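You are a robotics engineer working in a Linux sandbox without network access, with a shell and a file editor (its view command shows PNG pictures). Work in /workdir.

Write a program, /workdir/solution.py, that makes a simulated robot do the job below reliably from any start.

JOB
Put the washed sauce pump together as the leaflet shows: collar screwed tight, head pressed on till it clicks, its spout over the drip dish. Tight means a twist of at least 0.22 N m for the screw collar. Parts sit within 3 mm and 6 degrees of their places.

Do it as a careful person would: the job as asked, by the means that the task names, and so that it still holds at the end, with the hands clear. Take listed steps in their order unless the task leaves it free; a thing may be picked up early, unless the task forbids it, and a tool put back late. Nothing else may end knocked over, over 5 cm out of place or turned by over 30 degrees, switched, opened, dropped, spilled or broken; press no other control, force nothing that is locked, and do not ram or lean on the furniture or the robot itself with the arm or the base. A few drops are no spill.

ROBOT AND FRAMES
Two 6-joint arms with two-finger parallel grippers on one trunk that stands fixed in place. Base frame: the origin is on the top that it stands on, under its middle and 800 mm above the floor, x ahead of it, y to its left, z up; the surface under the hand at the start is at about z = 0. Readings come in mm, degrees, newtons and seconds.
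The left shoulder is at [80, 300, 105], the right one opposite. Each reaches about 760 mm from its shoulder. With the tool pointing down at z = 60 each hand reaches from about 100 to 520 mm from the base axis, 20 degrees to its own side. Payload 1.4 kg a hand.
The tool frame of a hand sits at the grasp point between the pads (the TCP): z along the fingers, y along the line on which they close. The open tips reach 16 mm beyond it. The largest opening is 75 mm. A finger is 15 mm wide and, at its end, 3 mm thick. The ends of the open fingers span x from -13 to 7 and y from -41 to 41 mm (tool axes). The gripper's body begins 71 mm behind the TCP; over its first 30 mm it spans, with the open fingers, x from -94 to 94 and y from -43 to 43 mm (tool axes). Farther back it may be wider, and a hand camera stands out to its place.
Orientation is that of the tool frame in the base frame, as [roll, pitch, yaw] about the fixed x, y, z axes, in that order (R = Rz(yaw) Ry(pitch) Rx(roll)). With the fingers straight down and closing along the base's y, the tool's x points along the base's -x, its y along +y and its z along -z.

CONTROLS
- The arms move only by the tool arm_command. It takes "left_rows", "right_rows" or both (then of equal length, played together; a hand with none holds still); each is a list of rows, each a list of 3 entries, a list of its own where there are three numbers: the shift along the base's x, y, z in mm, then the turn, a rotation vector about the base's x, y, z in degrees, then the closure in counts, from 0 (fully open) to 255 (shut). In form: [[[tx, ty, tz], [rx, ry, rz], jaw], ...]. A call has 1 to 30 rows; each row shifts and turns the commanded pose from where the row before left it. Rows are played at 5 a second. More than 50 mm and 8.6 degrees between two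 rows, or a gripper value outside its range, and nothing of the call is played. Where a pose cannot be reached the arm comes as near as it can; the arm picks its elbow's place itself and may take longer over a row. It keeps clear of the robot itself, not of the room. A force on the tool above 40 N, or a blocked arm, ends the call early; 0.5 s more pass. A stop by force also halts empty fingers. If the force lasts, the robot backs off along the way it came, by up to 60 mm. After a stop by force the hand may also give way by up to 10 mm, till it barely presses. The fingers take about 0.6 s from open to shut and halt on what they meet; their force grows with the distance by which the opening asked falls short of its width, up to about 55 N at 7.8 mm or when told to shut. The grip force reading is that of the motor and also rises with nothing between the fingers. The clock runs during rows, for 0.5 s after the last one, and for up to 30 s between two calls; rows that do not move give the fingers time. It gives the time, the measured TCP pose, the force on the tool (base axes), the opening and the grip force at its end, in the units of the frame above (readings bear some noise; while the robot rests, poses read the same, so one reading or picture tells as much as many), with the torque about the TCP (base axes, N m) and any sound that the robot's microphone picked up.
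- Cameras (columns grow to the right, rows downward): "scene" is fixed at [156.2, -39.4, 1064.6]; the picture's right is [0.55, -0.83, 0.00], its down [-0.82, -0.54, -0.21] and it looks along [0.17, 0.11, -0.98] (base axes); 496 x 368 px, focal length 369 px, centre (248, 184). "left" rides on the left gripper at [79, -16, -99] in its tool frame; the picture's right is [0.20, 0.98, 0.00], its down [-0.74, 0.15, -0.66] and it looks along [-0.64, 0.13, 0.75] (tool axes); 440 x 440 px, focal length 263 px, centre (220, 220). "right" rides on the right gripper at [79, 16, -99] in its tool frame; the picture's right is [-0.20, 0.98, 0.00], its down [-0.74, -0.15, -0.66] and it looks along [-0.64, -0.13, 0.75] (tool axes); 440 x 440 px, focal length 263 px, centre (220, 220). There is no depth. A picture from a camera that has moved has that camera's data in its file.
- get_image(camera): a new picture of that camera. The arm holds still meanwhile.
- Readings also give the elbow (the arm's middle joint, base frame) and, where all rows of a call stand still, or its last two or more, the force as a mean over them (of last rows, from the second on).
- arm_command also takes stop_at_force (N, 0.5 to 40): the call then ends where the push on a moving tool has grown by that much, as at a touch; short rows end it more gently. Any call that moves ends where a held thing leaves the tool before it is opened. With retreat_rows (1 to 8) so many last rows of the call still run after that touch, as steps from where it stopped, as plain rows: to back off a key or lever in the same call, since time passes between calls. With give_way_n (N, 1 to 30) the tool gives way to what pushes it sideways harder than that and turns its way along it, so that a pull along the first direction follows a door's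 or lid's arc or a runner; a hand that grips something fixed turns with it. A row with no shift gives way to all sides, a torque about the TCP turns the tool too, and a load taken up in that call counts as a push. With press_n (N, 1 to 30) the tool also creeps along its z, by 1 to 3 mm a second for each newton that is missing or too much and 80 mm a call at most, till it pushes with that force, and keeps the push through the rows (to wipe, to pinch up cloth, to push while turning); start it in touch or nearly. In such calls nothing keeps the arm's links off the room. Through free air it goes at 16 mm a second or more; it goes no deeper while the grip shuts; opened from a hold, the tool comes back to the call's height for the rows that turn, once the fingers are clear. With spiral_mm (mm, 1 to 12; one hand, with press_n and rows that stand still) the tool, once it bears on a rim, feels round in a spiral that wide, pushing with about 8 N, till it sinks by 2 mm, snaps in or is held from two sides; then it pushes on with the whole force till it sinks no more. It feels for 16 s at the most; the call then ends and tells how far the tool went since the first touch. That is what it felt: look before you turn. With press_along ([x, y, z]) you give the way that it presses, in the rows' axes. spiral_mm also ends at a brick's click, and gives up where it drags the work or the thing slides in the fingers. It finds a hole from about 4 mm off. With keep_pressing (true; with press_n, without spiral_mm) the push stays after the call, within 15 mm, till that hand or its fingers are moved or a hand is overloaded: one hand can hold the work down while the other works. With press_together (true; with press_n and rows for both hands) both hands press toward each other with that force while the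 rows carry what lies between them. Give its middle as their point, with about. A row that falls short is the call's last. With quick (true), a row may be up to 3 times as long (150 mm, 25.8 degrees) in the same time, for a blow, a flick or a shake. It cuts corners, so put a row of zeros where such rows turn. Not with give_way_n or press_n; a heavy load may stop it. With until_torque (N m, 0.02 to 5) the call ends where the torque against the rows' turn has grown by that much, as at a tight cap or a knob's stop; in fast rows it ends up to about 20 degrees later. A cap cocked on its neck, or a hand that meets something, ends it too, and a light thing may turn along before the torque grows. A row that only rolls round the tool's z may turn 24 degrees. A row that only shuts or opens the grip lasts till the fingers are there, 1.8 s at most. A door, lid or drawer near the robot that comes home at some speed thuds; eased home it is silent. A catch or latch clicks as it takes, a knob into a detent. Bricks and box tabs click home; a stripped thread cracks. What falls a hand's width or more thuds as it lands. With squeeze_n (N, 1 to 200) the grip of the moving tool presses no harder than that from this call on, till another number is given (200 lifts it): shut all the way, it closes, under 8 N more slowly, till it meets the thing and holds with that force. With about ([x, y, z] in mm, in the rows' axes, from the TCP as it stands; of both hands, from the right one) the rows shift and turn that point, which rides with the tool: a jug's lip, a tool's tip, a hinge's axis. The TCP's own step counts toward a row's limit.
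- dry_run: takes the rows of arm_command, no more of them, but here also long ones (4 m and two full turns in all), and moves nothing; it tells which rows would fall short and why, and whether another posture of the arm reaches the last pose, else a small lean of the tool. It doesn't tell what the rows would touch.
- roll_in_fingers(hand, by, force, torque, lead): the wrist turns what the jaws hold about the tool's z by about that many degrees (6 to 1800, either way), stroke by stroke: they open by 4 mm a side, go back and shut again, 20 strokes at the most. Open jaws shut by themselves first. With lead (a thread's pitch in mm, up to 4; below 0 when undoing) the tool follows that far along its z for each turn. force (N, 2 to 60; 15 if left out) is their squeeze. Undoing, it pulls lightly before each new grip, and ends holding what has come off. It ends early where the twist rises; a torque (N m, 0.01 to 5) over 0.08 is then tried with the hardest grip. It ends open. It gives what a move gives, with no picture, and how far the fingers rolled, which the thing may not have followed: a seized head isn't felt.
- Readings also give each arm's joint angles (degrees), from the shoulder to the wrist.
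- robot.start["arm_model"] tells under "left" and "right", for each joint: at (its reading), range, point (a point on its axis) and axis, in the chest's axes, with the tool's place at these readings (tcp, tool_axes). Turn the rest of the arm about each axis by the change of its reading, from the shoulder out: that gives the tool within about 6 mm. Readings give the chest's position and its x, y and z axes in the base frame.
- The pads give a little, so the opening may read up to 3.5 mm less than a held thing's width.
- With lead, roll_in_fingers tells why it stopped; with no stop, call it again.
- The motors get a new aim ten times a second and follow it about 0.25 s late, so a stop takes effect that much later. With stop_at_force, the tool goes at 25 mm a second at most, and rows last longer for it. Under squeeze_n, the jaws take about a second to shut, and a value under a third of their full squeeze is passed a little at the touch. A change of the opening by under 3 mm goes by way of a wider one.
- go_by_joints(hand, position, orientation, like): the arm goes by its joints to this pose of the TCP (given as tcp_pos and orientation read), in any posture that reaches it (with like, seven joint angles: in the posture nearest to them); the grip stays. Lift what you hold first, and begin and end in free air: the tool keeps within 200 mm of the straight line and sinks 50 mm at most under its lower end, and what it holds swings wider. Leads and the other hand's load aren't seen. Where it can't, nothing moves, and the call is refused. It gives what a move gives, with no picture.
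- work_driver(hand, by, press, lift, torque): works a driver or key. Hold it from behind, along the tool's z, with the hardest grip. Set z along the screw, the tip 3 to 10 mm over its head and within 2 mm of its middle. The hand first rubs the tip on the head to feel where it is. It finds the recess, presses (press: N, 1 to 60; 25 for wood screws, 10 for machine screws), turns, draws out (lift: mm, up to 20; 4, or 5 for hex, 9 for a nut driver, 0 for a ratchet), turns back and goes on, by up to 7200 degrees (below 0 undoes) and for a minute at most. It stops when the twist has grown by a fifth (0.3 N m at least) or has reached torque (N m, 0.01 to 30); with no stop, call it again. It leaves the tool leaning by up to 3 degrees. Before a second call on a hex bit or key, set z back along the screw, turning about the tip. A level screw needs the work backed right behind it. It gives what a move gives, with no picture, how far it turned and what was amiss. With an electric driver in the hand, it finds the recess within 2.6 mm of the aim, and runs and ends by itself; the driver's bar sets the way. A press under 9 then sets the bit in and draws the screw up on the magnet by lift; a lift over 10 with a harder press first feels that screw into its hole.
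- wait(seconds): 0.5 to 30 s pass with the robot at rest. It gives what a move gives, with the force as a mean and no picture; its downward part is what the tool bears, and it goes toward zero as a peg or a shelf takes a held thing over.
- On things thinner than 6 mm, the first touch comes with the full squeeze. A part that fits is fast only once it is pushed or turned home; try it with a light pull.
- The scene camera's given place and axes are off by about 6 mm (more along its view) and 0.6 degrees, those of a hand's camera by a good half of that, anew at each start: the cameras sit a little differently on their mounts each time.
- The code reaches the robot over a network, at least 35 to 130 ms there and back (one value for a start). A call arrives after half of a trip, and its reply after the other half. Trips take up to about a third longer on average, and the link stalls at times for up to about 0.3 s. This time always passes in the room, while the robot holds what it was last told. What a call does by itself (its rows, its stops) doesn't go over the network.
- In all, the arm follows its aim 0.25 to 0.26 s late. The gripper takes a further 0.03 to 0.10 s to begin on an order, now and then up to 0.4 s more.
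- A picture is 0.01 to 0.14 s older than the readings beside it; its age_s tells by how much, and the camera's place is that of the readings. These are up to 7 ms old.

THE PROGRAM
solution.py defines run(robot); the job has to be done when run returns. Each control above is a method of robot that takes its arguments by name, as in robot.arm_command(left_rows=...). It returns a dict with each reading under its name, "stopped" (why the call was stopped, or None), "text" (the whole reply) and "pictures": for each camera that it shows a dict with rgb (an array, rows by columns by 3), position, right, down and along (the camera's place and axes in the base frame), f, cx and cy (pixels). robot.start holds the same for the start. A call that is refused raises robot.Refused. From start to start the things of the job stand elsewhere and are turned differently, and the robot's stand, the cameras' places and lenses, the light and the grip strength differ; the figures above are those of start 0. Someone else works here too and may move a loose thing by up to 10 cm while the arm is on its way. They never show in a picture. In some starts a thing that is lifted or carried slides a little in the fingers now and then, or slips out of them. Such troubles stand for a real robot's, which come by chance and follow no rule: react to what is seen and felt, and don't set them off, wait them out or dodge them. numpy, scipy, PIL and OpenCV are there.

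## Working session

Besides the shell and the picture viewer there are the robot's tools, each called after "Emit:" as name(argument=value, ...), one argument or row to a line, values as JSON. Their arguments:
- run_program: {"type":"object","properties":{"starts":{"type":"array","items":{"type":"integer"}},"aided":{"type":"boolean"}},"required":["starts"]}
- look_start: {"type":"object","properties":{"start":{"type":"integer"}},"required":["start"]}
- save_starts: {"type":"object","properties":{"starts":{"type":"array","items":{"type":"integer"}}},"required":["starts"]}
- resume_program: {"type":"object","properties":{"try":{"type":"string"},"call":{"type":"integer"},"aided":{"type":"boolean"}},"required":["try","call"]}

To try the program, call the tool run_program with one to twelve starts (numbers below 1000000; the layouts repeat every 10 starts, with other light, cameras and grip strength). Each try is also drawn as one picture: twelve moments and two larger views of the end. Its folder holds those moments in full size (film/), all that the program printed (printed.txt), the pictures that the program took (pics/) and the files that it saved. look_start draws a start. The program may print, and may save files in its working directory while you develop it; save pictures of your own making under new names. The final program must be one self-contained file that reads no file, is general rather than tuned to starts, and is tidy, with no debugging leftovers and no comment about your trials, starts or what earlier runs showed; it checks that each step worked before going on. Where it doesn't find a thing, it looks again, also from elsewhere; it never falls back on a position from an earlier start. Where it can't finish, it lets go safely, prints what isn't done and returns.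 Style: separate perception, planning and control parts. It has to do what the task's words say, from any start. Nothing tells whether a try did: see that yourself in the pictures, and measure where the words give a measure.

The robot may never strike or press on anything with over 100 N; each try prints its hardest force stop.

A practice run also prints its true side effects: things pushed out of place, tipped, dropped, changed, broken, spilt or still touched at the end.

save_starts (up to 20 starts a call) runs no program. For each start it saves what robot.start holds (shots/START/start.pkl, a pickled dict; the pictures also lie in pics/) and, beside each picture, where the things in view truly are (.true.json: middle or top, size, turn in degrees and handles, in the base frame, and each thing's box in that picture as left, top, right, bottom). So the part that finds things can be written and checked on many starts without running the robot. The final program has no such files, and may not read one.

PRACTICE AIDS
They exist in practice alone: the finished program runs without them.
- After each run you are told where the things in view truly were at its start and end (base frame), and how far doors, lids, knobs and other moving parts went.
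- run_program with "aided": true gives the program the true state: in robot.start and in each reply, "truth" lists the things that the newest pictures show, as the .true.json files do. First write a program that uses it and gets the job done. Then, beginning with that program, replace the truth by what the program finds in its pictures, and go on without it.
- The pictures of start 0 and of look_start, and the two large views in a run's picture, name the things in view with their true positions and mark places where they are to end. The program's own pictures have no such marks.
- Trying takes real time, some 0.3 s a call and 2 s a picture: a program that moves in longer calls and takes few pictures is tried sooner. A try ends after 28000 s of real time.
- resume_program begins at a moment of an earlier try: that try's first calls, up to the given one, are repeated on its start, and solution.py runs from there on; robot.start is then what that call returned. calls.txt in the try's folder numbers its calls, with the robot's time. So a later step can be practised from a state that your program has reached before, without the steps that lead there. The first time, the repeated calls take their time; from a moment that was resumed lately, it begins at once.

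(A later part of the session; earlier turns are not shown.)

```bash
cd /workdir/dev; cat src/60_plan.py
```

```text
# =====================================================================================
# Planning: room to move, grasps, views and routes
# =====================================================================================

class NoWay(Trouble):
    """The arm cannot get there."""


@lru_cache(maxsize=None)
def hand_balls(gap):
    """Balls (x, y, z, radius) around the gripper and its camera; all but the fingertips have some slack."""
    finger = [(x, 1.5, 14.5, 1.8) for x in (-10, -2.5, 5)] + [(x, 2.5, 4, 2.5) for x in (-15, -5, 5)] + \
        [(x, 4, -10, 5) for x in (-23, -10, 3)] + [(x, 7, -25, 9) for x in (-33, -16, 0)] + \
        [(x, 11, -45, 14) for x in (-46, -24, -2)]
    balls = [(x, side * (gap / 2 + y), z, r) for x, y, z, r in finger for side in (1, -1)]
    balls += [(x, y, -84, 27) for x in (-72, -40, -6) for y in (-40, 0, 40)]
    balls += [(-44, 0, z, 44) for z in (-125, -166, -200)]
    return np.array(balls + [(82, 14, -104, 24), (82, -14, -104, 24), (45, 0, -112, 24)])


def arm_balls(hand, q, gap):
    """Centres and radii of balls around an arm, for any number of postures."""
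    points, axes, tool = chain(hand, q)
    shoulder, elbow, wrist, hub = (points[..., j, :] for j in range(1, 5))
    bracket = elbow + 55 * unit(np.cross(wrist - elbow, axes[..., 2, :]))
    links = [bracket + t * (wrist - bracket) for t in (0, 0.25, 0.5, 0.75, 1)]
    links += [0.4 * shoulder + 0.6 * elbow, elbow, hub, hub + 70 * axes[..., 4, :]]
    balls = hand_balls(round(gap))
    return np.concatenate([tool(balls[:, :3]), np.stack(links, -2)], -2), np.r_[balls[:, 3], [50] * len(links)]


MOUNTS = Shape().drum(45, 0, 1100, (30, 0)).drum(72, 0, 150, ARM_BASE["left"][:2]).drum(72, 0, 150, ARM_BASE["right"][:2])
LEAFLET = Shape().box(400, 620, -100, 330, (200, 0))
LEFT_BORDER = Shape().box(900, 400, -100, 1000, (330, 520)).drum(42, 0, 60, (-50, 255)).box(290, 60, 0, 32, (165, 248))


class Room:
    """All that one arm has to keep clear of, as things stand now or with the other arm parked."""

    def __init__(self, belief, hand, without=(), parked=False):
        self.hand, self.belief = hand, belief
        board = belief.pose("board").p
        self.obstacles = [(MOUNTS, Pose()), (LEFT_BORDER, Pose(board)),
                          (LEAFLET, Pose((board[0] + 215, board[1] - 50, CLOTH_Z), spin(1, rad(15))))]
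        self.obstacles += [(SHAPES[name], belief.pose(name)) for name in belief.things()
                           if name not in without and belief.root(name) != hand]
        self.load = [belief.value[name](SHAPES[name].cloud) for name in belief.things()
                     if name not in without and belief.parent[name] == hand]
        other = other_hand(hand)
        centres, radii = arm_balls(other, PARKED[other] if parked else belief.joints[other], belief.gaps[other])
        self.other = centres[radii > 12], radii[radii > 12] + 15

    def distance(self, points, radii, floor=CLOTH_Z):
        """For each ball, its least distance to anything."""
        least = points[..., 2] - floor
        for shape, pose in self.obstacles:
            local = pose.local(points)
            near = norm(local - shape.middle, axis=-1) - shape.extent - radii < 40
            if near.any():
                least[near] = np.minimum(least[near], shape.distance(local[near]))
        apart = cdist(points.reshape(-1, 3), self.other[0]) - self.other[1]
        return np.minimum(least, apart.min(1).reshape(least.shape)) - radii

    def distances(self, q, gap, floor=CLOTH_Z):
        """How far the balls of the arm and its load stay from everything in these true postures."""
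        points, radii = arm_balls(self.hand, q, gap)
        for cloud in self.load:
            points = np.concatenate([points, forward(self.hand, q)(cloud)], -2)
            radii = np.r_[radii, np.zeros(len(cloud))]
        shoulder, elbow = np.moveaxis(chain(self.hand, q)[0][..., 1:3, None, :], -3, 0)
        out, along = points - shoulder, unit(elbow - shoulder)
        upper_arm = norm(out - along * (out * along).sum(-1, keepdims=True).clip(0, LINKS[1, 2]), axis=-1) - 52
        return np.minimum(self.distance(points, radii, floor), np.where(radii < 30, upper_arm - radii, np.inf))

    def clearance(self, q, gap, floor=CLOTH_Z):
        return self.distances(q, gap, floor).min(-1)

    def merit(self, stages):
        """Rates candidates that each pass through some stages of (tool poses, gap). Unfit ones get -inf."""
        postures, margins = zip(*(inverse(self.hand, tool) for tool, _ in stages))
        margin = np.degrees(np.min(margins, 0))
        fit = (margin > 1) & (np.abs(np.array(postures) - postures[0]).max((0, -1)) < rad(50))
        fit &= (np.abs(stages[0][0].R[..., 2, 1]) < 0.3) & (wrist_reach(self.hand, np.array(postures)).min(0) > 55)
        tips, body = np.full(margin.shape, 3.0), np.full(margin.shape, 12.0)
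        for q, (_, gap) in zip(postures, stages):
            if fit.any():
                distances = self.distances(q[fit], gap)
                tips[fit] = np.minimum(tips[fit], distances[:, :FINGERTIP_BALLS].min(1))
                body[fit] = np.minimum(body[fit], distances[:, FINGERTIP_BALLS:].min(1))
                fit &= np.minimum(tips, body) > -3
        merit = np.interp(margin, (1, 4, 14), (-3, 1, 3.5)) + np.interp(tips, (-3, 0.5, 3), (-7, 0, 1)) + \
            np.interp(body, (-3, 0.5, 12), (-7, 0, 3))
        return np.where(fit, merit, -np.inf)

    def route(self, goal, gap, floor):
        """Postures (as read) by which the arm gets to `goal` above the loose things, with as much room as there is."""
        error = self.belief.value[self.hand][OFFSET]
        ends = np.array([self.belief.joints[self.hand], goal])
        at_ends, tips = self.distances(ends + error, gap, floor), forward(self.hand, ends).p
        for seed, (room, growth) in enumerate(((20, 0.2), (14, 0.1), (9, 0.04), (5, 0))):
            def free(q):
                away = cdist(forward(self.hand, q).p, tips) + 100 * cdist(q, ends)
                needed = np.minimum(room, (at_ends - 2 + growth * away[..., None]).min(1))
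                return (self.distances(q + error, gap, floor) >= needed).all(1) & (wrist_reach(self.hand, q) > 50)

            path = connect(ends, self.waypoints(ends, seed), free)
            if path:
                return path
        raise NoWay(f"the {self.hand} arm finds no free way")

    def waypoints(self, ends, seed):
        """Postures above and behind both ends, and random ones in between."""
        random, tools = np.random.default_rng(seed), forward(self.hand, ends)
        near = [inverse(self.hand, tools.moved(up * UP - back * tools.axis))[0]
                for up, back in ((30, 0), (60, 0), (100, 0), (20, 40), (60, 60))]
        between = ends[0] + np.outer(random.uniform(-0.2, 1.2, 600).clip(0, 1), ends[1] - ends[0])
        scatter = random.standard_normal((600, 6)) * random.uniform(0.05, 0.5, (600, 1))
        nodes = np.vstack([*near, PARKED[self.hand], between + scatter])
        return nodes[(np.minimum(nodes - JOINT_LOW, JOINT_HIGH - nodes) > rad(3)).all(1)]


def connect(ends, nodes, free):
    """The cheapest chain of straight, free joint moves from one end to the other; None if there is none."""
    def passable(a, b):
        return free(np.linspace(a, b, 3 + int(np.abs(a - b).max() / rad(1.5)))).all()

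    if passable(*ends):
        return [ends[1]]
    nodes = np.vstack([ends, nodes[free(nodes)][:90]])
    cost, checked = cdist(nodes * JOINT_EFFORT, nodes * JOINT_EFFORT) ** 1.2 + 0.15, set()
    for _ in range(300):
        before = dijkstra(cost, indices=1, return_predecessors=True)[1]
        if before[0] < 0:
            break
        path = [0]
        while path[-1] != 1:
            path.append(before[path[-1]])
        for a, b in zip(path, path[1:]):
            if (a, b) not in checked and not passable(nodes[a], nodes[b]):
                cost[a, b] = cost[b, a] = 0
                break
            checked.add((a, b))
        else:
            return list(nodes[path[1:]])
    return None


FINGERTIP_BALLS = 18
TRAVEL_Z, SURVEY_Z = 85.0, 150.0
JOINT_EFFORT = np.array([1, 1, 1, 0.6, 0.6, 0.3])
PARKED = {"left": inverse("left", Pose((275, 305, 385), tool_axes(0, rad(-62))))[0],
          "right": inverse("right", Pose((255, -400, 290), tool_axes(rad(-20), rad(-42))))[0]}


def other_hand(hand):
    return HANDS[hand == "left"]


@dataclass(frozen=True)
class Grip:
    """A way to hold a part: across `width` at `height` on its axis, `bite` beyond the TCP.

    The pads lay the part's axes named in `squares` parallel to them; `across` limits the headings by their cosine.
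    """
    width: float
    height: float
    bite: float
    bonus: float = 0.0
    squares: tuple = (2,)
    across: tuple = (0.0, 1.0)
    pad_x: float = -3.0

    @property
    def opening(self):
        return min(self.width + 22, FULL_OPENING)


@dataclass(frozen=True)
class Part:
    """Where a part belongs on its base. It first meets something `entry` above that seat and is let go `drop` above."""
    base: str
    seat: tuple
    entry: float
    drop: float
    symmetry: int
    grips: tuple
    over_stem: bool = False


ROUND = 36
PARTS = {
    "dish": Part("stand", (*POCKET_AT, 7.5), 7, 0, 2,
                 (Grip(68.7, 19.5, 7, 1, (1, 2), (0, 0.01)), Grip(68.7, 19.5, 10, 0, (1, 2), (0, 0.01)),
                  Grip(48.5, 19.5, 7, 1, (0, 2), (0.999, 1)))),
    "lid": Part("stand", (*PAN_AT, 90), 10, 0, 2, (Grip(38.8, 23, 8, 1), Grip(38.8, 24, 10))),
    "barrel": Part("lid", (0, 0, -56), 85, 14, ROUND, (Grip(37.3, 86.5, 6, 1, ()), Grip(27.3, 68, 6))),
    "ball": Part("barrel", (0, 0, 4), 84, 85, ROUND,
                 (Grip(14, 7, 11, 1, (), pad_x=-1), Grip(14, 7, 12, 0, (), pad_x=1))),
    "spring": Part("barrel", (0, 0, 20), 68, 53, ROUND, (Grip(18.4, 31, 6, 1), Grip(18.4, 32, 10))),
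    "piston": Part("barrel", (0, 0, 60), 28, 0, ROUND, (Grip(10, 62, 4, 1), Grip(10, 62, 11))),
    "collar": Part("lid", (0, 0, 26), 39, 0, ROUND, (Grip(52.3, 12, 6, 1), Grip(52.3, 12, 9)), True),
    "head": Part("stand", (*PAN_AT, 152), 13, 0, 1,
                 (Grip(39, 27.5, 4, 1, (), (0, 0.7)), Grip(39, 27.5, 4, 0, (), (0.7, 1))), True),
}
COLLAR_TIGHT_Z, HEAD_CATCH, HEAD_DEPTH = 17.5, 6.0, 16.5
HEADINGS = rad(np.arange(ROUND) * 360 / ROUND)
LEANS = rad([-130, -115, -100, -90, -80, -70, -60, -50, -43, -36, -30, -24, -17, -10, 0, 10, 20, 35, 45, 55, 65, 80, 95,
             110, 120, 130])
HOVER, STAND_OFF, BACK_OFF, LIFT = 7.0, 55.0, 35.0, 45.0


def seat_error(belief, name):
    """How a part lies against its seat: its shift, its tilt, and its turn from the nearest way that fits."""
    part = PARTS[name]
    pose = (belief.pose(part.base) @ Pose(part.seat)).inv() @ belief.pose(name)
    turn = 0.0 if part.symmetry == ROUND else wrap(pose.yaw, 2 * np.pi / part.symmetry)
    return pose.p, np.arccos(min(pose.axis[2], 1)), turn


@dataclass
class Grasp:
    merit: float = -np.inf
    hand: str = None
    grip: Grip = None
    tool: Pose = None


def grasp_poses(grip):
    """Tool poses in the part's frame, by lean and heading."""
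    R = tool_axes(HEADINGS[None], LEANS[:, None])
    return Pose(grip.height * UP - R @ (grip.pad_x, 0, grip.bite), R)


@lru_cache(maxsize=None)
def grasp_merits(name, grip):
    """Rates the grasps on the part alone: the hand must not touch it but with the pads."""
    balls = hand_balls(round(grip.width + 3))
    fit = (SHAPES[name].distance(grasp_poses(grip)(balls[:, :3])) - balls[:, 3]).min(-1) > -0.5
    fit &= (grip.across[0] <= np.abs(np.cos(HEADINGS))) & (np.abs(np.cos(HEADINGS)) <= grip.across[1])
    return np.where(fit, grip.bonus - np.minimum(4 * (LEANS[:, None] - rad(-10)) ** 2, 3), -np.inf)


def backed(tool, distance):
    return tool.moved(-distance * tool.axis)


def pick_merits(room, name, pose, grip):
    """Rates the grasps on a part that lies at `pose`, by lean and heading."""
    tools = pose @ grasp_poses(grip)
    stages = [(backed(tools, d), grip.opening) for d in (0, 15, 35, STAND_OFF)]
    stages += [(tools.moved(h * UP), grip.width) for h in (LIFT / 2, LIFT)]
    return room.merit(stages) + grasp_merits(name, grip) - 30 * tools.R[..., 2, 1] ** 2


def place_merits(room, grip, tools, axis, entry, drop):
    """Rates tool poses that have the part on its seat."""
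    last = tools.moved(drop * axis)
    stages = [(tools.moved(h * axis), grip.width) for h in (drop, (drop + entry) / 2, entry + HOVER + 12)]
    return room.merit(stages + [(backed(last, d), grip.opening) for d in (0, 15, BACK_OFF)])


def seat_merits(room, name, grip):
    """Rates the grasps by how well they let the part be put on its seat."""
    part = PARTS[name]
    seat = room.belief.pose(part.base) @ Pose(part.seat)
    merits = place_merits(room, grip, seat @ grasp_poses(grip), seat.axis, part.entry, part.drop)
    return np.max([np.roll(merits, shift, 1) for shift in range(0, ROUND, ROUND // part.symmetry)], 0)


def best_grasp(merits):
    """The best of the ratings, which are given by (hand, grip)."""
    hand, grip = max(merits, key=lambda key: merits[key].max())
    choice = np.unravel_index(merits[hand, grip].argmax(), merits[hand, grip].shape)
    return Grasp(merits[hand, grip][choice], hand, grip, grasp_poses(grip)[choice])


def surface_under(belief, points):
    """The height of the board or the cloth under each set of points; NaN across an edge."""
    board = belief.pose("board")
    beyond = np.abs(board.local(points)[..., :2]).max(-1) - BOARD_SIZE / 2
    on_cloth = (beyond > 2) & (points[..., 0] > board.p[0] - 125) & (np.abs(points[..., 1] - board.p[1]) < 300)
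    return np.select([(beyond < -2).all(-1), on_cloth.all(-1)], [BOARD_Z, CLOTH_Z], np.nan)


def free_spots(belief, name, attitude, count):
    """Some well-spread places between the arms to set the part down, each with the turns that fit there."""
    room, board, spots = Room(belief, "left", [name], parked=True), belief.pose("board").p, []
    cloud = Pose(np.zeros((ROUND, 3)), spin(2, HEADINGS))(np.unique(attitude(SHAPES[name].cloud) * (1, 1, 0), axis=0))
    sizes = np.zeros(cloud.shape[1])
    for x in np.arange(-110, 170, 15):
        for y in np.arange(-250, 130, 15):
            points = cloud + (board[0] + x, board[1] + y, 0)
            heights = surface_under(belief, points)
            if np.isfinite(heights).any():
                z = np.nanmax(heights)
                low, middle, high = (room.distance(points + (BOARD_Z + h) * UP, sizes, 0).min(1) for h in (6, 18, 40))
                clear = (heights == z) & (low > 5.5) & (middle > 12) & (high > 15)
                if clear.any():
                    spot = standing(board[0] + x, board[1] + y, z)
                    spots.append((norm(spot.p[:2] - (330, 20)) - 2 * clear.sum() - 3 * high[clear].mean(), spot, clear))
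    chosen = []
    for _, spot, clear in sorted(spots, key=lambda entry: entry[0]):
        if all(norm(spot.p - other.p) > 35 for other, _ in chosen):
            chosen.append((spot, clear))
    return chosen[:count]


def stopovers(belief, name):
    """Poses in which the part may be set down, each with the turns about its own axis that fit."""
    found = free_spots(belief, name, Pose(), 14)
    if belief.pose(name).axis[2] < 0.7 and name in LYING:
        for spot, clear in free_spots(belief, name, LYING[name], 4):
            found += [(spot @ Pose(R=spin(2, heading)) @ LYING[name], np.ones(ROUND, bool))
                      for heading in HEADINGS[::3][clear[::3]]]
    return found


def plan_transfer(belief, name, failed):
    """A grasp that takes the part to its seat or, failing that, to a spot (also returned) from where one does."""
    rooms = {hand: Room(belief, hand, [name], parked=True) for hand in HANDS}
    ways = [(hand, grip) for hand in HANDS for grip in PARTS[name].grips]
    picking = {way: pick_merits(rooms[way[0]], name, belief.pose(name), way[1]) for way in ways}
    for grasp in failed:
        for hand, grip in ways:
            likeness = (grasp_poses(grip).R * grasp.tool.R).sum((-1, -2))
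            picking[hand, grip] -= (hand == grasp.hand) * np.interp(likeness, (2.3, 3), (0.5, 2.5))
    seating = {way: seat_merits(rooms[way[0]], name, way[1]) for way in ways}
    best = best_grasp({way: picking[way] + seating[way] for way in ways})
    if best.merit > 8:
        return best, None
    merit, goal = best.merit + 3, None
    for spot, clear in stopovers(belief, name):
        there = {way: pick_merits(rooms[way[0]], name, spot, way[1]) for way in ways}
        for turn in np.flatnonzero(clear):
            first, second = (best_grasp({way: other[way] + np.roll(there[way], -turn, 1) for way in ways})
                             for other in (picking, seating))
            both = min(first.merit + 3, second.merit) + 0.1 * (first.merit + second.merit - 26)
            if both > merit:
                merit, best, goal = both, first, spot @ Pose(R=spin(2, HEADINGS[turn]))
    if not np.isfinite(best.merit):
        raise Trouble(f"neither hand can take the {name} to its place")
    return best, goal


def plan_rest(belief, name, hand, grip):
    """A free spot on which a hand can set down the part that it holds."""
    room, best = Room(belief, hand, [name], parked=True), (-np.inf, None)
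    for spot, clear in stopovers(belief, name):
        poses = spot @ Pose(np.zeros((clear.sum(), 3)), spin(2, HEADINGS[clear]))
        merits = place_merits(room, grip, poses @ belief.value[name].inv(), UP, 6, 0)
        best = max(best, (merits.max(), poses[merits.argmax()]), key=lambda entry: entry[0])
    if best[1] is None:
        raise NoWay(f"there is no room to set the {name} down")
    return best[1]


def plan_strokes(belief, grip):
    """Hand, lean and the first and last heading (in the lid's frame) of the longest stroke round the collar."""
    tools = belief.pose("lid") @ Pose(belief.value["collar"].p) @ grasp_poses(grip)
    best = (0,)
    for hand in HANDS:
        merits = Room(belief, hand, ["collar"], parked=True).merit(
            [(tools, FULL_OPENING), (tools.moved(-4 * UP), FULL_OPENING), (backed(tools, BACK_OFF), FULL_OPENING)])
        q = inverse(hand, tools)[0]
        for least in (3, 0, -4):
            fit = (merits > least) & (np.abs(q - np.roll(q, 1, 1)).max(-1) < rad(25))
            for i, j in np.argwhere(fit):
                steps = np.roll(fit[i], -j)[:15].cumprod().sum() - 1
                if steps > 2:
                    best = max(best, (20 + 2 * least + steps - 6 * abs(LEANS[i]), hand, LEANS[i],
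                                      HEADINGS[j] + HEADINGS[steps], HEADINGS[j]))
    if len(best) == 1:
        raise Trouble("neither hand can turn the collar")
    return best[1:]


def view_poses(hand, targets, distances, random):
    """Random tool poses whose camera has the targets in the free part of its picture."""
    count = len(targets)
    R = tool_axes(random.uniform(-np.pi, np.pi, count), random.uniform(rad(-60), rad(50), count)) @ \
        spin(0, random.normal(0, 0.2, count))
    sight = unit(np.c_[random.uniform(-0.3, 0.3, count), random.uniform(-0.5, -0.25, count), np.ones(count)])
    away = -(R @ MOUNT[hand].R @ sight[..., None])[..., 0]
    tools = Pose(targets + distances[:, None] * away - R @ MOUNT[hand].p, R)
    q, margin = inverse(hand, tools)
    fit = (margin > rad(7)) & (wrist_reach(hand, q) > 70)
    return tools[fit], q[fit], away[fit], distances[fit]


def plan_view(belief, hand, name, target, prefer, keep_off=()):
    """Readings at which the hand's camera sees a thing at `target`. `prefer` rates the directions to look from."""
    random, count, room = np.random.default_rng(2), 30000, Room(belief, hand)
    screens = [(shape, at) for shape, at, _ in belief.blockers(hand, name)
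               if shape.distance(at.local(target)) > 3 and norm(at.p - belief.pose(hand).p) > 1]
    tools, q, away, distance = view_poses(hand, np.tile(target, (count, 1)), random.uniform(130, 400, count), random)
    merit = prefer(away) - distance / 100 - 0.3 * norm((q - belief.joints[hand]) * JOINT_EFFORT, axis=1)
    eyes = target + distance[:, None] * away
    for batch in np.array_split(np.argsort(-merit), 1 + len(merit) // 300):
        for i in batch[room.clearance(q[batch], FULL_OPENING, TRAVEL_Z) > 22]:
            points, radii = arm_balls(hand, q[i], FULL_OPENING)
            if all((cdist(points, centres) - radii[:, None] - sizes).min() > 35 for centres, sizes in keep_off) and \
                    not any(shape.hides(at.local(target[None]), at.local(eyes[i]), 1.0)[0] for shape, at in screens):
                return belief.readings_for(hand, tools[i])
    raise NoWay(f"the {hand} camera has no view of that")


def plan_survey(belief, hands, cells, count, floor, distances, seed):
    """Postures, as (hand, readings), from which the cameras together see the cells best."""
    random, views = np.random.default_rng(seed), []
    screens = [(SHAPES[name], belief.pose(name)) for name in belief.things() if name == "stand"]
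    for hand in hands:
        tools, q, _, _ = view_poses(hand, random.choice(cells, 9000), random.uniform(*distances, 9000), random)
        for i in np.flatnonzero(Room(belief, hand, parked=True).clearance(q[:900], FULL_OPENING, floor) > 25):
            camera = tools[i] @ MOUNT[hand]
            local, rays = camera.local(cells), camera.p - cells
            x, y = local[:, :2].T / np.maximum(local[:, 2], 1)
            free = (np.abs(x) < 0.78) & (y > -0.78) & ((y < -0.2) | ((np.abs(x) < 0.2) & (y < 0.35)))
            for shape, pose in screens:
                free &= ~shape.hides(pose.local(cells), pose.local(camera.p), 0)
            nearness = np.exp(-(norm(rays, axis=1) / (1.25 * distances[1])) ** 2)
            views.append((hand, q[i], free * np.maximum(unit(rays)[:, 2], 0) ** 1.5 * nearness))
    need, chosen = np.ones(len(cells)), []
    for _ in range(count if views else 0):
        hand, q, quality = max(views, key=lambda view: view[2] @ need)
        need = need * (1 - quality) ** 2.5
        chosen.append((hand, q))
        views = [view for view in views if view[0] != hand or np.abs(view[1] - q).max() > rad(25)] or views
    return chosen
```

```bash
cd /workdir/dev; head -270 src/80_job.py
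```

```text
# =====================================================================================
# The job
# =====================================================================================

class GiveUp(Trouble):
    """Trying again would not help."""


class Lost(Trouble):
    """A thing is not where it was thought to be."""

    def __init__(self, name):
        super().__init__(f"the {name} is not where it was")
        self.name = name


@dataclass
class Hold:
    """A part in a hand, on its way to a seat in the frame of `base` (None: the table)."""
    belief: Belief
    name: str
    hand: str
    grip: Grip
    base: str = None
    seat: Pose = None
    over_stem: bool = False
    mishaps: int = 0

    def seat_pose(self):
        """The seat's place, with the axes of the base; for a part that goes over the stem, right below its top."""
        seat = self.belief.pose(self.base) @ Pose(self.seat.p)
        if self.over_stem:
            x, y, z = seat.local(self.belief.pose("piston")(STEM_TOP * UP))
            seat = seat @ Pose((x, y, z - HEAD_DEPTH if self.name == "head" else 0))
        return seat

    def tool_at(self, height):
        """The tool pose that has the part so far above its seat."""
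        return self.seat_pose() @ Pose(height * UP, self.seat.R) @ self.belief.value[self.name].inv()

    def offset(self):
        return self.seat_pose().inv() @ self.belief.pose(self.name) @ Pose(R=self.seat.R.T)

    def gripped(self):
        return self.belief.gaps[self.hand] > self.grip.width / 2

    def slide(self, size):
        """How the part may have slid between the pads."""
        return size ** 2 * spread((3, 0.3, 3), (1, 6, 1)), self.grip.height * UP


def nudge(name, shift, rise, tilt, turn):
    """How a thing may have been upset: by mm across and up, by degrees of tilt and turn."""
    return {name: (spread((shift, shift, rise), (tilt, tilt, turn)), SHAPES[name].middle)}


STAND_NUDGE = nudge("stand", 4, 0.7, 0.7, 3)
SUNK_PARTS = ("ball", "spring")
COLLAR_TWIST, COLLAR_TWIST_READ = 0.46, 0.36


class Job:
    def __init__(self, robot):
        self.robot, self.hold, self.grasps_tried = robot, None, []
        scene = robot.start["pictures"]["scene"]
        axes = Rotation.from_matrix(np.c_[scene["right"], scene["down"], scene["along"]]).as_matrix()
        self.belief = Belief({hand: read_joints(robot.start, hand) for hand in HANDS}, Pose(scene["position"], axes))
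        self.arms = Arms(robot, self.belief)

    # ---------------------------------------------------------------------- looking

    def look(self, camera, upsets=None):
        return self.belief.look(self.arms.shoot(camera).picture(), upsets)

    def free_hands(self):
        return [hand for hand in HANDS if self.hold is None or hand != self.hold.hand]

    def tour(self, views, floor):
        """Takes a picture from each (hand, readings) that can be got to, one arm after the other."""
        shots = []
        for hand in HANDS:
            postures = [q for viewer, q in views if viewer == hand]
            while postures:
                postures.sort(key=lambda q: -norm((q - self.belief.joints[hand]) * JOINT_EFFORT))
                goal = postures.pop()
                with suppress(NoWay, Stopped):
                    self.arms.park(other_hand(hand), floor)
                    self.arms.travel(hand, goal, FULL_OPENING, floor)
                    shots.append(self.arms.shoot(hand))
        return shots

    def begin(self):
        """Measures the hand cameras against the fingers and gets the arms out of the scene camera's view."""
        for hand in HANDS:
            picture = self.robot.start["pictures"][hand]
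            self.belief.see_fingers(Picture(hand, picture, picture["rgb"]))
        for hand in HANDS:
            self.arms.rise(hand)

    def survey(self):
        """Finds the board, the arms' errors, the stand and the parts."""
        belief, shots = self.belief, [self.arms.shoot("scene")]
        if not find_board(belief, shots[0]):
            raise Trouble("the drying board does not show")
        rim = belief.pose("board")(BOARD_PLATE.outline(UP)[0][::3])
        overviews = {hand: plan_survey(belief, [hand], rim, 3, SURVEY_Z, (260, 420), 0) for hand in HANDS}
        for view in overviews["left"]:
            for shot in self.tour([view], SURVEY_Z):
                belief.see_board_roughly(shot.board_picture())
                shots.append(shot)
        closer = plan_survey(belief, HANDS, work_area(belief, 20), 12, SURVEY_Z, (170, 320), 0)
        survey = Survey(belief, shots + self.tour(overviews["right"] + closer, SURVEY_Z))
        survey.calibrate()
        for name in survey.find(SOUGHT, work_area(belief, TILE)):
            self.search(name)

    def search(self, name):
        """Looks for a thing on the table: near where it last was, if that is known, and then everywhere.

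        Till it is found, the arms keep clear of its last place.
        """
        belief, floor = self.belief, SURVEY_Z
        last = belief.pose(name).p if name in belief.value else None
        if name == "stand":
            floor = max([floor] + [belief.pose(thing)(SHAPES[thing].cloud)[:, 2].max() for thing in belief.things()])
        for seed, (around, count) in enumerate(((last, 6), (None, 12), (None, 16)), 1):
            views = plan_survey(belief, self.free_hands(), work_area(belief, 20, around), count, floor,
                                (170, floor + 170), seed)
            survey = Survey(belief, self.tour(views, floor) + [self.arms.shoot("scene")])
            if not survey.find([name], work_area(belief, TILE, around)):
                return
        raise GiveUp(f"the {name} cannot be found")

    def inspect(self, name):
        """Whether a thing shows about where it is thought to be, from any of several sides."""
        belief = self.belief
        target = belief.pose(name)(SHAPES[name].middle)
        for turn, hand in zip(rad([180, 270, 90, 0]), 4 * self.free_hands()[::-1]):
            side = unit(spin(2, turn)[:, 0] + 0.7 * UP)
            with suppress(NoWay, Stopped):
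                self.arms.park(other_hand(hand))
                self.arms.travel(hand, plan_view(belief, hand, name, target, lambda away: 4 * away @ side), FULL_OPENING)
                if self.look(hand, {**STAND_NUDGE, **nudge(name, 6, 6, 6, 10)})[name]:
                    return True
        return False

    def watch(self, hold, *cameras):
        """Measures the held part anew, with all else in view. Tells whether the stand may still be where it was."""
        if not hold.gripped():
            raise Trouble(f"the {hold.name} has slipped out")
        self.belief.loosen(hold.name, spread((0.3, 0.1, 0.3), (0.2, 0.5, 0.2)), hold.grip.height * UP)
        verdicts = []
        for camera in cameras:
            picture = self.arms.shoot(camera).picture()
            seen = self.belief.look(picture, {hold.name: hold.slide(1), **STAND_NUDGE})
            if seen[hold.name] is False and camera == hold.hand:
                self.belief.follow(picture, hold.name, hold.slide(3))
                self.belief.see(picture, hold.name)
            verdicts += [seen[name] for name in ("stand", "lid") if self.belief.root(name) == "stand"]
        return any(verdicts) or False not in verdicts

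    # ---------------------------------------------------------------------- picking

    def take(self, name, grasp):
        """Closes a hand on a part, after looking at it twice on the way."""
        belief, arms, hand, grip = self.belief, self.arms, grasp.hand, grasp.grip
        arms.park(other_hand(hand))
        arms.travel(hand, belief.readings_for(hand, backed(belief.pose(name) @ grasp.tool, STAND_OFF)), grip.opening)
        belief.loosen(name, spread((0.7, 0.7, 0.3), 0.3), SHAPES[name].middle)
        self.confirm(name, hand)
        arms.steer(hand, backed(belief.pose(name) @ grasp.tool, 22))
        self.confirm(name, hand)
        tool = belief.pose(name) @ grasp.tool
        arms.creep(hand, tool, 5)
        for _ in range(2):
            if norm(tool.p - belief.pose(hand).p) > 1.3:
                arms.correct(hand, tool)
        arms.jaws(hand, grip.width + 6, grip.width, grip.width - 6, 0, 0)
        if not grip.width - 6 < belief.gaps[hand] < grip.width + 3:
            raise Lost(name)
        self.hold = Hold(belief, name, hand, grip)
        belief.clasp(name, hand, grip.height * UP, grip.squares)

    def confirm(self, name, hand):
        """Measures a loose part from the hand that is about to take it. Raises Lost if it has gone."""
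        picture = self.arms.shoot(hand).picture()
        if not self.belief.look(picture, nudge(name, 4, 0.5, 0.5, 4))[name] and \
                shows(View(picture, self.belief, name), name, self.belief.pose(name)) is False:
            raise Lost(name)

    def lift(self, hold, least):
        """Raises the part, and out of its seat if it is in there."""
        shift, axis = seat_error(self.belief, hold.name)[0], UP
        if norm(shift[:2]) < 15:
            part = PARTS[hold.name]
            least, axis = max(least, part.entry + HOVER + 5 - shift[2]), self.belief.pose(part.base).axis
        self.arms.creep(hold.hand, self.arms.told(hold.hand).moved(least * axis), 8)

    # ---------------------------------------------------------------------- placing

    def bring(self, hold, base, seat, entry, drop, symmetry):
        """Carries the part to above its seat, turned the way that suits the arm best."""
        belief, hand = self.belief, hold.hand
        seats = seat @ Pose(np.zeros((symmetry, 3)), spin(2, HEADINGS[::ROUND // symmetry]))
        tools = belief.pose(base) @ seats @ belief.value[hold.name].inv()
        merits = place_merits(Room(belief, hand, [hold.name], parked=True), hold.grip, tools,
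                              belief.pose(base).axis, entry, drop) - 30 * tools.R[:, 2, 1] ** 2
        if not np.isfinite(merits.max()):
            raise NoWay(f"the {hold.name} cannot be put in place as it is held")
        hold.base, hold.seat, hold.over_stem = base, seats[merits.argmax()], bool(base) and PARTS[hold.name].over_stem
        self.arms.park(other_hand(hand))
        self.arms.travel(hand, belief.readings_for(hand, hold.tool_at(entry + HOVER + 12)))

    def post_observer(self, hold, entry, drop):
        """Sets the other hand's camera to look at the seat from the side. Gives the cameras that can see it."""
        belief, hand, other = self.belief, hold.hand, other_hand(hold.hand)
        target = hold.seat_pose()(max(entry, drop) * UP + (0, 0, 5))
        own = unit((belief.pose(hand + " camera").p - target)[:2])
        tools = [hold.tool_at(entry + HOVER + 12), hold.tool_at(drop), backed(hold.tool_at(drop), BACK_OFF)]
        busy = [arm_balls(hand, inverse(hand, tool)[0], FULL_OPENING) for tool in tools]

        def prefer(away):
            return -2.5 * np.abs(unit(away[:, :2]) @ own) - 3 * np.abs(away[:, 2] - 0.45)

        with suppress(NoWay):
            self.arms.travel(other, plan_view(belief, other, hold.name, target, prefer, busy), FULL_OPENING)
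            return hand, other
        return hand, "scene"

    def align(self, hold, height, cameras):
        """Holds the part right above its seat."""
        for turn in range(5):
            self.arms.steer(hold.hand, hold.tool_at(height))
            if turn == 0:
                self.watch(hold, *cameras)
            offset = hold.offset()
            if norm(offset.p[:2]) < 0.7 and norm(log(offset.R)) < rad(1.2):
                return

    def sink(self, hold, height, enough, step=2.5):
        """Lowers the part toward `height`; tells whether it got down to `enough`."""
        axis = hold.seat_pose().axis
        self.arms.creep(hold.hand, hold.tool_at(height), step)
        for _ in range(2):
            if hold.offset().p[2] > enough:
                self.arms.correct(hold.hand, hold.tool_at(height).moved(-axis), np.eye(3) - 0.7 * np.outer(axis, axis))
        return hold.offset().p[2] <= enough

    def circle(self, hold, height, enough):
        """Feels for the opening in widening circles, bearing lightly on its rim."""
        middle = forward(hold.hand, self.belief.readings_for(hold.hand, hold.tool_at(height)))
        round_trip = spin(2, np.linspace(0, 2 * np.pi, 11))[:, :, 0] @ hold.seat_pose().R.T
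        for radius in (2.5, 4, 5.5):
            q = inverse(hold.hand, middle.moved(radius * round_trip))[0]
            self.arms.play(hold.hand, np.vstack([q, q[:-1].mean(0)]))
            if hold.offset().p[2] <= enough:
                return True
        return False

    def enter(self, hold, entry, drop, cameras):
        """Gets the part past the rim that it meets at `entry`."""
        depth = max(entry - 8, drop - 2)
        for attempt in range(3):
            self.align(hold, entry + HOVER, cameras)
            if self.sink(hold, depth, entry - 4) or (attempt and self.circle(hold, depth - 2, entry - 4)):
                return
            self.belief.loosen("stand", spread(0.4, 0.2))
            self.arms.creep(hold.hand, hold.tool_at(entry + HOVER), 5)
```

```bash
cd /workdir/dev; tail -n +271 src/80_job.py; cat wrap.py; cat fakeall.sh; cat build.sh
```

```text
            if not self.watch(hold, *cameras):
                raise Lost("stand")
        raise Trouble(f"the {hold.name} does not go in")

    def release(self, hold):
        self.belief.attach(hold.name, hold.base)
        self.hold = None
        self.arms.let_go(hold.hand)

    def insert(self, hold):
        belief, name, part = self.belief, hold.name, PARTS[hold.name]
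        self.bring(hold, part.base, Pose(part.seat), part.entry, part.drop, part.symmetry)
        belief.loosen("stand", spread(0.3, 0.15))
        cameras = self.post_observer(hold, part.entry, part.drop)
        if not self.watch(hold, *cameras):
            raise Lost("stand")
        if part.drop > part.entry:
            self.align(hold, part.drop + HOVER, cameras)
        else:
            self.enter(hold, part.entry, part.drop, cameras)
        if name == "head":
            self.press_head(hold, cameras)
        else:
            hold.over_stem = False
            self.sink(hold, part.drop or -5, part.drop + 2.5, 4 if part.drop else 3)
            self.watch(hold, *cameras)
        self.release(hold)
        self.expect_seated(hold)
        if name not in SUNK_PARTS:
            seen = [self.look(camera, {**STAND_NUDGE, **nudge(name, 2, 7, 3, 3)})[name] for camera in cameras]
            if False in seen and not any(seen):
                raise Lost(name)

    def expect_seated(self, hold):
        """Updates the belief for a part that has left the fingers at or above its seat."""
        belief, name = self.belief, hold.name
        belief.loosen("stand", spread(0.5, 0.3))
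        if name == "collar":
            belief.put("piston", Pose(PARTS["piston"].seat), spread((0.5, 0.5, 1.5), (1.2, 1.2, 0)), "barrel")
        if hold.offset().p[2] > 8:
            belief.put(name, hold.seat, spread((0.5, 0.5, 3), (1, 1, 1)), hold.base)
        tilt = 3 if name == "piston" else 1
        belief.loosen(name, spread((0.7, 0.7, 1.5), (tilt, tilt, 1)), (0, 0, 6))
        if name in SUNK_PARTS:
            belief.drop(name)

    def seated(self, name):
        """Whether a part is in its place, as last seen. The ball and the spring are there when they have sunk in."""
        if name not in self.belief.value:
            return True
        shift, tilt, turn = seat_error(self.belief, name)
        if name == "head":
            return self.hold is None and norm(shift[:2]) < 8 and ("snap" in self.arms.sounds or shift[2] < 2)
        lowest = -11 if name == "collar" else -3.5
        return self.hold is None and norm(shift[:2]) < 3.5 and lowest < shift[2] < 3.5 and \
            max(tilt, abs(turn)) < rad(9 if name == "piston" else 4.5)

    def set_down(self, hold, spot):
        self.bring(hold, None, spot, 6, 0, ROUND if PARTS[hold.name].symmetry == ROUND else 1)
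        self.align(hold, HOVER + 3, [hold.hand])
        self.sink(hold, -2, 1)
        self.release(hold)
        self.belief.loosen(hold.name, spread((1.5, 1.5, 1), (2, 2, 3)), SHAPES[hold.name].middle)
        self.look(hold.hand)

    def fit(self, name):
        """Gets one part onto its seat, by way of a stopover if need be."""
        for _ in range(4):
            if self.seated(name):
                if name in self.belief.value:
                    self.belief.attach(name, PARTS[name].base)
                self.grasps_tried = []
                return
            spot = None
            if self.hold is None:
                grasp, spot = plan_transfer(self.belief, name, self.grasps_tried)
                self.grasps_tried.append(grasp)
                self.take(name, grasp)
                self.lift(self.hold, LIFT)
                self.watch(self.hold, grasp.hand)
            if spot is None:
                self.insert(self.hold)
            else:
                self.set_down(self.hold, spot)
                self.grasps_tried.pop()
        raise Trouble(f"the {name} does not sit right")

    # ---------------------------------------------------------------------- collar and head

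    def screw_collar(self):
        """Turns the collar down stroke by stroke till it withstands the twist."""
        belief, arms, grip = self.belief, self.arms, PARTS["collar"].grips[0]
        hand, lean, first, last = plan_strokes(belief, grip)

        def tool(heading, sunk=0.0):
            axis = belief.pose("lid") @ Pose((0, 0, belief.value["collar"].p[2] - sunk))
            R = tool_axes(heading, lean)
            return axis @ Pose(grip.height * UP - R @ (grip.pad_x, 0, grip.bite), R)

        def arc(a, b, sunk=0.0):
            return np.array([belief.readings_for(hand, tool(a + t * (b - a), sunk))
                             for t in eased(abs(b - a) / rad(7.5))])

        def heading():
            local = belief.pose("lid").R.T @ belief.pose(hand).R[:, 1]
            return last + wrap(np.arctan2(-local[0], local[1]) - last)

        arms.park(other_hand(hand))
        arms.travel(hand, belief.readings_for(hand, backed(tool(first), BACK_OFF)), FULL_OPENING)
        self.look(hand, STAND_NUDGE)
        arms.steer(hand, tool(first))
        for _ in range(int(rad(2000) / (first - last))):
            arms.jaws(hand, grip.width + 6, 0, 0)
            if abs(belief.gaps[hand] - grip.width + 2) > 4:
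                raise Lost("collar")
            arms.play(hand, belief.readings_for(hand, tool(first, 6))[None])
            resists = arms.turn(hand, arc(first, last, 6), 0.3)
            belief.loosen("stand", spread(0.5, (0.2, 0.2, 1)))
            belief.loosen("collar", spread((0.3, 0.3, 1), (0.5, 0.5, 0)))
            self.look(hand, nudge("stand", 6, 0.5, 0.5, 15))
            if resists and belief.value["collar"].p[2] > COLLAR_TIGHT_Z + 4:
                arms.turn(hand, arc(heading(), first, 3), 0.5)
            elif resists and self.tighten(hand, heading):
                arms.let_go(hand)
                return
            arms.jaws(hand, grip.width, FULL_OPENING, FULL_OPENING)
            arms.settle(hand, arc(heading(), first))
        raise Trouble("the collar does not screw down")

    def tighten(self, hand, heading):
        """Twists the collar harder than it must be. Tells whether it withstands that, as measured."""
        axis, middle, tight = self.belief.pose("lid").axis, self.belief.pose("collar")(12 * UP), False
        for _ in range(8):
            before = heading()
            self.arms.bear(hand, middle, -2 * axis, -COLLAR_TWIST * axis)
            tight = before - heading() < rad(1) and -self.arms.exerted(hand, middle)[1] @ axis > COLLAR_TWIST_READ
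            if tight:
                break
        self.arms.bear(hand, middle)
        return tight

    def press_head(self, hold, cameras):
        """Presses harder and harder along the stem till the head clicks."""
        arms, axis = self.arms, hold.seat_pose().axis
        arms.sounds = ""
        for force in (5, 10, 14, 17, 20, 23, 26):
            if "snap" not in arms.sounds:
                arms.bear(hold.hand, self.belief.pose("head")(15 * UP), -force * axis)
        arms.bear(hold.hand, self.belief.pose("head")(15 * UP))
        self.watch(hold, *cameras)
        if "snap" not in arms.sounds and hold.offset().p[2] > HEAD_CATCH / 3:
            raise Trouble("the head does not click")

    def aim_spout(self):
        """Turns the head on its stem till the spout is over the dish."""
        belief, part = self.belief, PARTS["head"]
        for _ in range(3):
            if abs(seat_error(belief, "head")[2]) < rad(3):
                return
            grasp, _ = plan_transfer(belief, "head", self.grasps_tried)
            self.take("head", grasp)
            hold = self.hold
            hold.base, hold.seat = part.base, Pose(belief.pose(part.base).local(belief.pose("head").p))
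            for _ in range(2):
                self.arms.steer(hold.hand, hold.tool_at(0))
                self.watch(hold, hold.hand)
            self.release(hold)
            self.expect_seated(hold)
            if not self.look(hold.hand, {**STAND_NUDGE, **nudge("head", 1, 1, 1, 6)})["head"]:
                raise Lost("head")
        raise Trouble("the spout does not stay over the dish")

    # ---------------------------------------------------------------------- the whole

    def recover(self, trouble):
        """Gets back to a state from which the step can be tried anew."""
        belief, hold = self.belief, self.hold
        if hold is not None and not hold.gripped():
            trouble = self.note_slip(hold)
        elif hold is not None and hold.name == "head" and "snap" in self.arms.sounds and hold.base:
            self.release(hold)
        elif hold is not None:
            hold.mishaps += 1
            with suppress(NoWay):
                self.lift(hold, 10)
            if isinstance(trouble, NoWay) or hold.mishaps > 1:
                self.set_down(hold, plan_rest(belief, hold.name, hold.hand, hold.grip))
        elif "board" in belief.value:
            with suppress(NoWay):
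                self.arms.let_go(self.arms.last_moved)
        if isinstance(trouble, Lost) and trouble.name in belief.value:
            if belief.root(trouble.name) != "stand" or not self.inspect(trouble.name):
                self.search(trouble.name)

    def note_slip(self, hold):
        """A part has left the fingers: it is on its seat if it fell right above that, else somewhere below."""
        above_seat = hold.base is not None and norm(hold.offset().p[:2]) < 6
        self.belief.attach(hold.name, hold.base if above_seat else None)
        self.hold = None
        if above_seat:
            self.expect_seated(hold)
        self.arms.jaws(hold.hand, hold.grip.width)
        with suppress(NoWay):
            self.arms.let_go(hold.hand)
        return Lost(hold.name)

    def persist(self, step, *arguments):
        """Does a step, and recovers and tries anew after each mishap."""
        trouble = None
        for _ in range(7):
            try:
                if trouble is not None:
                    self.recover(trouble)
                return step(*arguments)
            except GiveUp:
                raise
            except Trouble as mishap:
                trouble = mishap
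        raise trouble

    def finish(self):
        """Puts down whatever is still held and gets the hands clear."""
        hold = self.hold
        with suppress(Trouble):
            if hold is not None and hold.gripped():
                self.lift(hold, 10)
                self.set_down(hold, plan_rest(self.belief, hold.name, hold.hand, hold.grip))
        for hand in (self.arms.last_moved, other_hand(self.arms.last_moved)):
            with suppress(Trouble):
                if self.arms.opening[hand] == 0:
                    self.arms.let_go(hand)
            with suppress(Trouble):
                self.arms.park(hand)

    def run(self):
        steps = [("find the parts", self.survey)]
        for name in PARTS:
            steps.append((f"fit the {name}", self.fit, name))
            steps += [("screw the collar tight", self.screw_collar)] * (name == "collar")
        steps.append(("turn the spout over the dish", self.aim_spout))
        try:
            self.begin()
            while steps:
                self.persist(*steps[0][1:])
                steps.pop(0)
        except Trouble as trouble:
            print(f"Stopped: {trouble}. Not done: {', '.join(step[0] for step in steps)}.")
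        if "board" in self.belief.value:
            self.finish()


def run(robot):
    Job(robot).run()


# ---- development wrapper ----
import os, pickle, time, traceback
class Tape:
    def __init__(s, robot):
        s.r, s.start, s.Refused, s.n, s.truth = robot, robot.start, robot.Refused, 0, {}
        s.f = open('tape.pkl', 'wb'); os.makedirs('raw', exist_ok=True); s.t = 0; s.keep('start', {}, robot.start)
    def keep(s, name, k, o):
        for x in o.get('truth', []): s.truth[x['name']] = x
        s.t = o.get('t', s.t); lean = dict(o, pictures={})
        for c, p in o['pictures'].items():
            cv2.imwrite('raw/%03d_%s.png' % (s.n, c), p['rgb'][..., ::-1]); lean['pictures'][c] = {a: b for a, b in p.items() if a != 'rgb'}
        pickle.dump((name, k, lean), s.f); s.f.flush()
    def __getattr__(s, name):
        def call(**k):
            s.n += 1; o = getattr(s.r, name)(**k); s.keep(name, k, o); return o
        return call
class Dev:
    quiet = False; depth = 0; out = None; job = None; hook = lambda: 0
def say(*a):
    print('%3d %4.0f ' % (Dev.job.robot.n, Dev.job.robot.t) + ' ' * Dev.depth + ' '.join(str(x) for x in a), file=Dev.out, flush=True)
def fmt(v, d=1): return '(' + ' '.join('%.*f' % (d, x) for x in np.ravel(v)) + ')'
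def pfmt(p): return fmt(p.p) + fmt(np.degrees(log(swing(UP, p.axis)))[:2]) + '%.0f' % np.degrees(p.yaw)
def brief(x):
    if isinstance(x, Hold): return x.name + ('' if x.seat is None or Dev.job.belief.parent[x.name] not in HANDS else '@' + pfmt(x.offset()))
    if isinstance(x, Grasp): return '%s m%.1f w%.0f b%.0f lean%.0f' % (x.hand, x.merit, x.grip.width, x.grip.bite, np.degrees(np.arctan2(x.tool.R[2, 0], -x.tool.R[2, 2])))
    if isinstance(x, Pose): return pfmt(x)
    if isinstance(x, (float, np.floating)): return '%.2f' % x
    if isinstance(x, (str, int, bool, np.bool_, type(None))): return str(x)
    if isinstance(x, tuple): return '[' + ','.join(brief(y) for y in x) + ']'
    return '.'
def trace(owner, name):
    f = getattr(owner, name) if owner else globals()[name]
    def g(*a, **k):
        say(name, *[brief(x) for x in a[1:]]); Dev.depth += 1; t = time.process_time()
        try: r = f(*a, **k)
        except Exception as e: say('!!', type(e).__name__, e); raise
        finally: Dev.depth -= 1
        if r is not None and brief(r) != '.' or any(isinstance(x, Hold) for x in a): say('->', name, brief(r), *[brief(x) for x in a if isinstance(x, Hold)], '' if owner else '%.1fs' % (time.process_time() - t))
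        return r
    setattr(owner, name, g) if owner else globals().__setitem__(name, g)
def instrument():
    for n, f in list(vars(Job).items()):
        if callable(f) and n not in ('__init__', 'look', 'watch', 'run', 'confirm', 'free_hands', 'seated', 'persist', 'expect_seated'): trace(Job, n)
    Dev.hook()
    for n in ('plan_transfer', 'plan_strokes', 'locate', 'plan_view', 'plan_rest'): trace(None, n)
    shows0, find0 = shows, Survey.find
    def shows1(*a):
        r = shows0(*a); say('shows', a[1], r); return r
    def find(S, *a):
        Dev.quiet = True
        try: return find0(S, *a)
        finally: Dev.quiet = False; truth_state()
    globals()['shows'], Survey.find = shows1, find
    cal0 = Survey.calibrate
    def cal(S): Dev.quiet = True; cal0(S)
    Survey.calibrate = cal
    look0, play0 = Belief.look, Arms.play
    def look(B, pic, upsets=None):
        if B is not Dev.job.belief or Dev.quiet: return look0(B, pic, upsets)
        before = {n: B.value[n] for n in B.things()}; seen = look0(B, pic, upsets); n = Dev.job.robot.n
        mv = {k: B.value[k].twist_from(v) for k, v in before.items()}
        say('look', pic.camera[0], ' '.join(k[:4] + (':%.2f/%d' % (m.support, m.count) if m else ':NO') + ('~' + fmt(np.r_[mv[k][:3], np.degrees(norm(mv[k][3:]))]) if m and (norm(mv[k][:3]) > 1 or norm(mv[k][3:]) > .02) else '') for k, m in seen.items() if m is not None))
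        if hasattr(pic, 'rgb'):
            cv2.imwrite('ov/%03d_%s.jpg' % (n, pic.camera), overlay(pic, B, seen), [1, 82])
            pickle.dump({k: v for k, v in vars(B).items() if k != 'P'} | {'value': {k: (v.p, v.R) if isinstance(v, Pose) else v for k, v in B.value.items()}, 'seen': {k: m and (m.support, m.count) for k, m in seen.items()}}, open('ov/%03d_%s.pkl' % (n, pic.camera), 'wb'))
        return seen
    def play(A, hand, postures, openings=None, **k):
        try: play0(A, hand, postures, openings, **k)
        finally:
            r = A.reply; e = forward(hand, A.belief.joints[hand]).twist_from(forward(hand, postures[-1])); snd = r.get('sound') or r.get('sounds') or r.get('heard') or ''
            say('.', hand[0], len(postures), 'at', fmt(A.belief.pose(hand).p), 'lag', fmt(e[:3]), fmt(np.degrees(e[3:])), 'F', fmt(r[hand + '_wrist_force']), 'T', fmt(r[hand + '_wrist_torque'], 2), 'gap', r[hand + '_finger_gap'], r[hand + '_finger_force'], k or '', r['stopped'] or '', snd, *[w for w in ('click', 'thud', 'crack') if w in r['text']])
    bear0, follow0 = Arms.bear, Belief.follow
    def bear(A, hand, point, *a):
        bear0(A, hand, point, *a); say('bear', *[fmt(x, 2) for x in a], '=>', *[fmt(x, 2) for x in A.exerted(hand, point)])
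    def follow(B, pic, name, upset):
        v = B.value[name]; follow0(B, pic, name, upset)
        if B.value[name] is not v: t = B.value[name].twist_from(v); say('UPSET', name, fmt(t[:3]), fmt(np.degrees(t[3:])))
    Belief.look, Arms.play, Arms.bear, Belief.follow = look, play, bear, follow
def truth_state():
    B = Dev.job.belief
    for x in Dev.job.robot.truth.values():
        n = TN.get(x['name'])
        if n and n in B.things() and 'size' in x:
            c = B.pose(n)((0, -33.5 if n == 'head' else 0, x['size'][2] / 2))
            say('  truth', n, x['centre'], x['yaw'], x['tilt'], 'belief off', fmt(c - x['centre']), 'rel', pfmt(B.value[n]))
        elif n: say('  truth', n, x['centre'], x.get('yaw'), x.get('tilt'))
def dev_run(robot):
    os.makedirs('ov', exist_ok=True); Dev.out = open('trace.txt', 'w'); tape = Tape(robot)
    instrument(); init0, fit0 = Job.__init__, Job.fit
    def init(job, r): Dev.job = job; init0(job, r)
    def fit(job, name):
        fit0(job, name); truth_state()
    Job.__init__, Job.fit = init, fit
    try: real_run(tape)
    except Exception: say(traceback.format_exc()); print(traceback.format_exc()[-300:])
    truth_state(); say('END cpu', time.process_time(), 'MB', __import__('resource').getrusage(0).ru_maxrss // 1024)
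real_run, run = run, dev_run
cd /workdir/dev; sh build.sh 0
for s in 0 2 4 6 8; do python3 fake.py $s; done > /tmp/a0 2>&1 & for s in 1 3 5 7 9; do python3 fake.py $s; done > /tmp/a1 2>&1; wait; cat /tmp/a0 /tmp/a1 | tr '\n' '|'; echo
for s in 0 1 2 3 4 5 6 7 8 9; do echo $s $(grep -h "plan_transfer \[\|fit \|!!\|post_observer \[.*scene" /tmp/fake$s/trace.txt | cut -c9- | sed 's/-> plan_transfer//; s/,None//; s/[0-9.]*s$//; s/,(.*\]/ SPOT]/; s/fit //;s/left/L/;s/right/R/;s/ w[0-9]* b[0-9]*//; s/-> post_ob.*/NOOBS/;s/ lean/ /' | uniq); done
cd /workdir/dev
if [ "$1" = final ]; then cat src/[0-9]*.py > ../solution.py
else (cat src/[0-9]*.py util.py; echo "AIDED_INIT=${1:-0}"; cat wrap.py $2) > ../solution.py; fi
```

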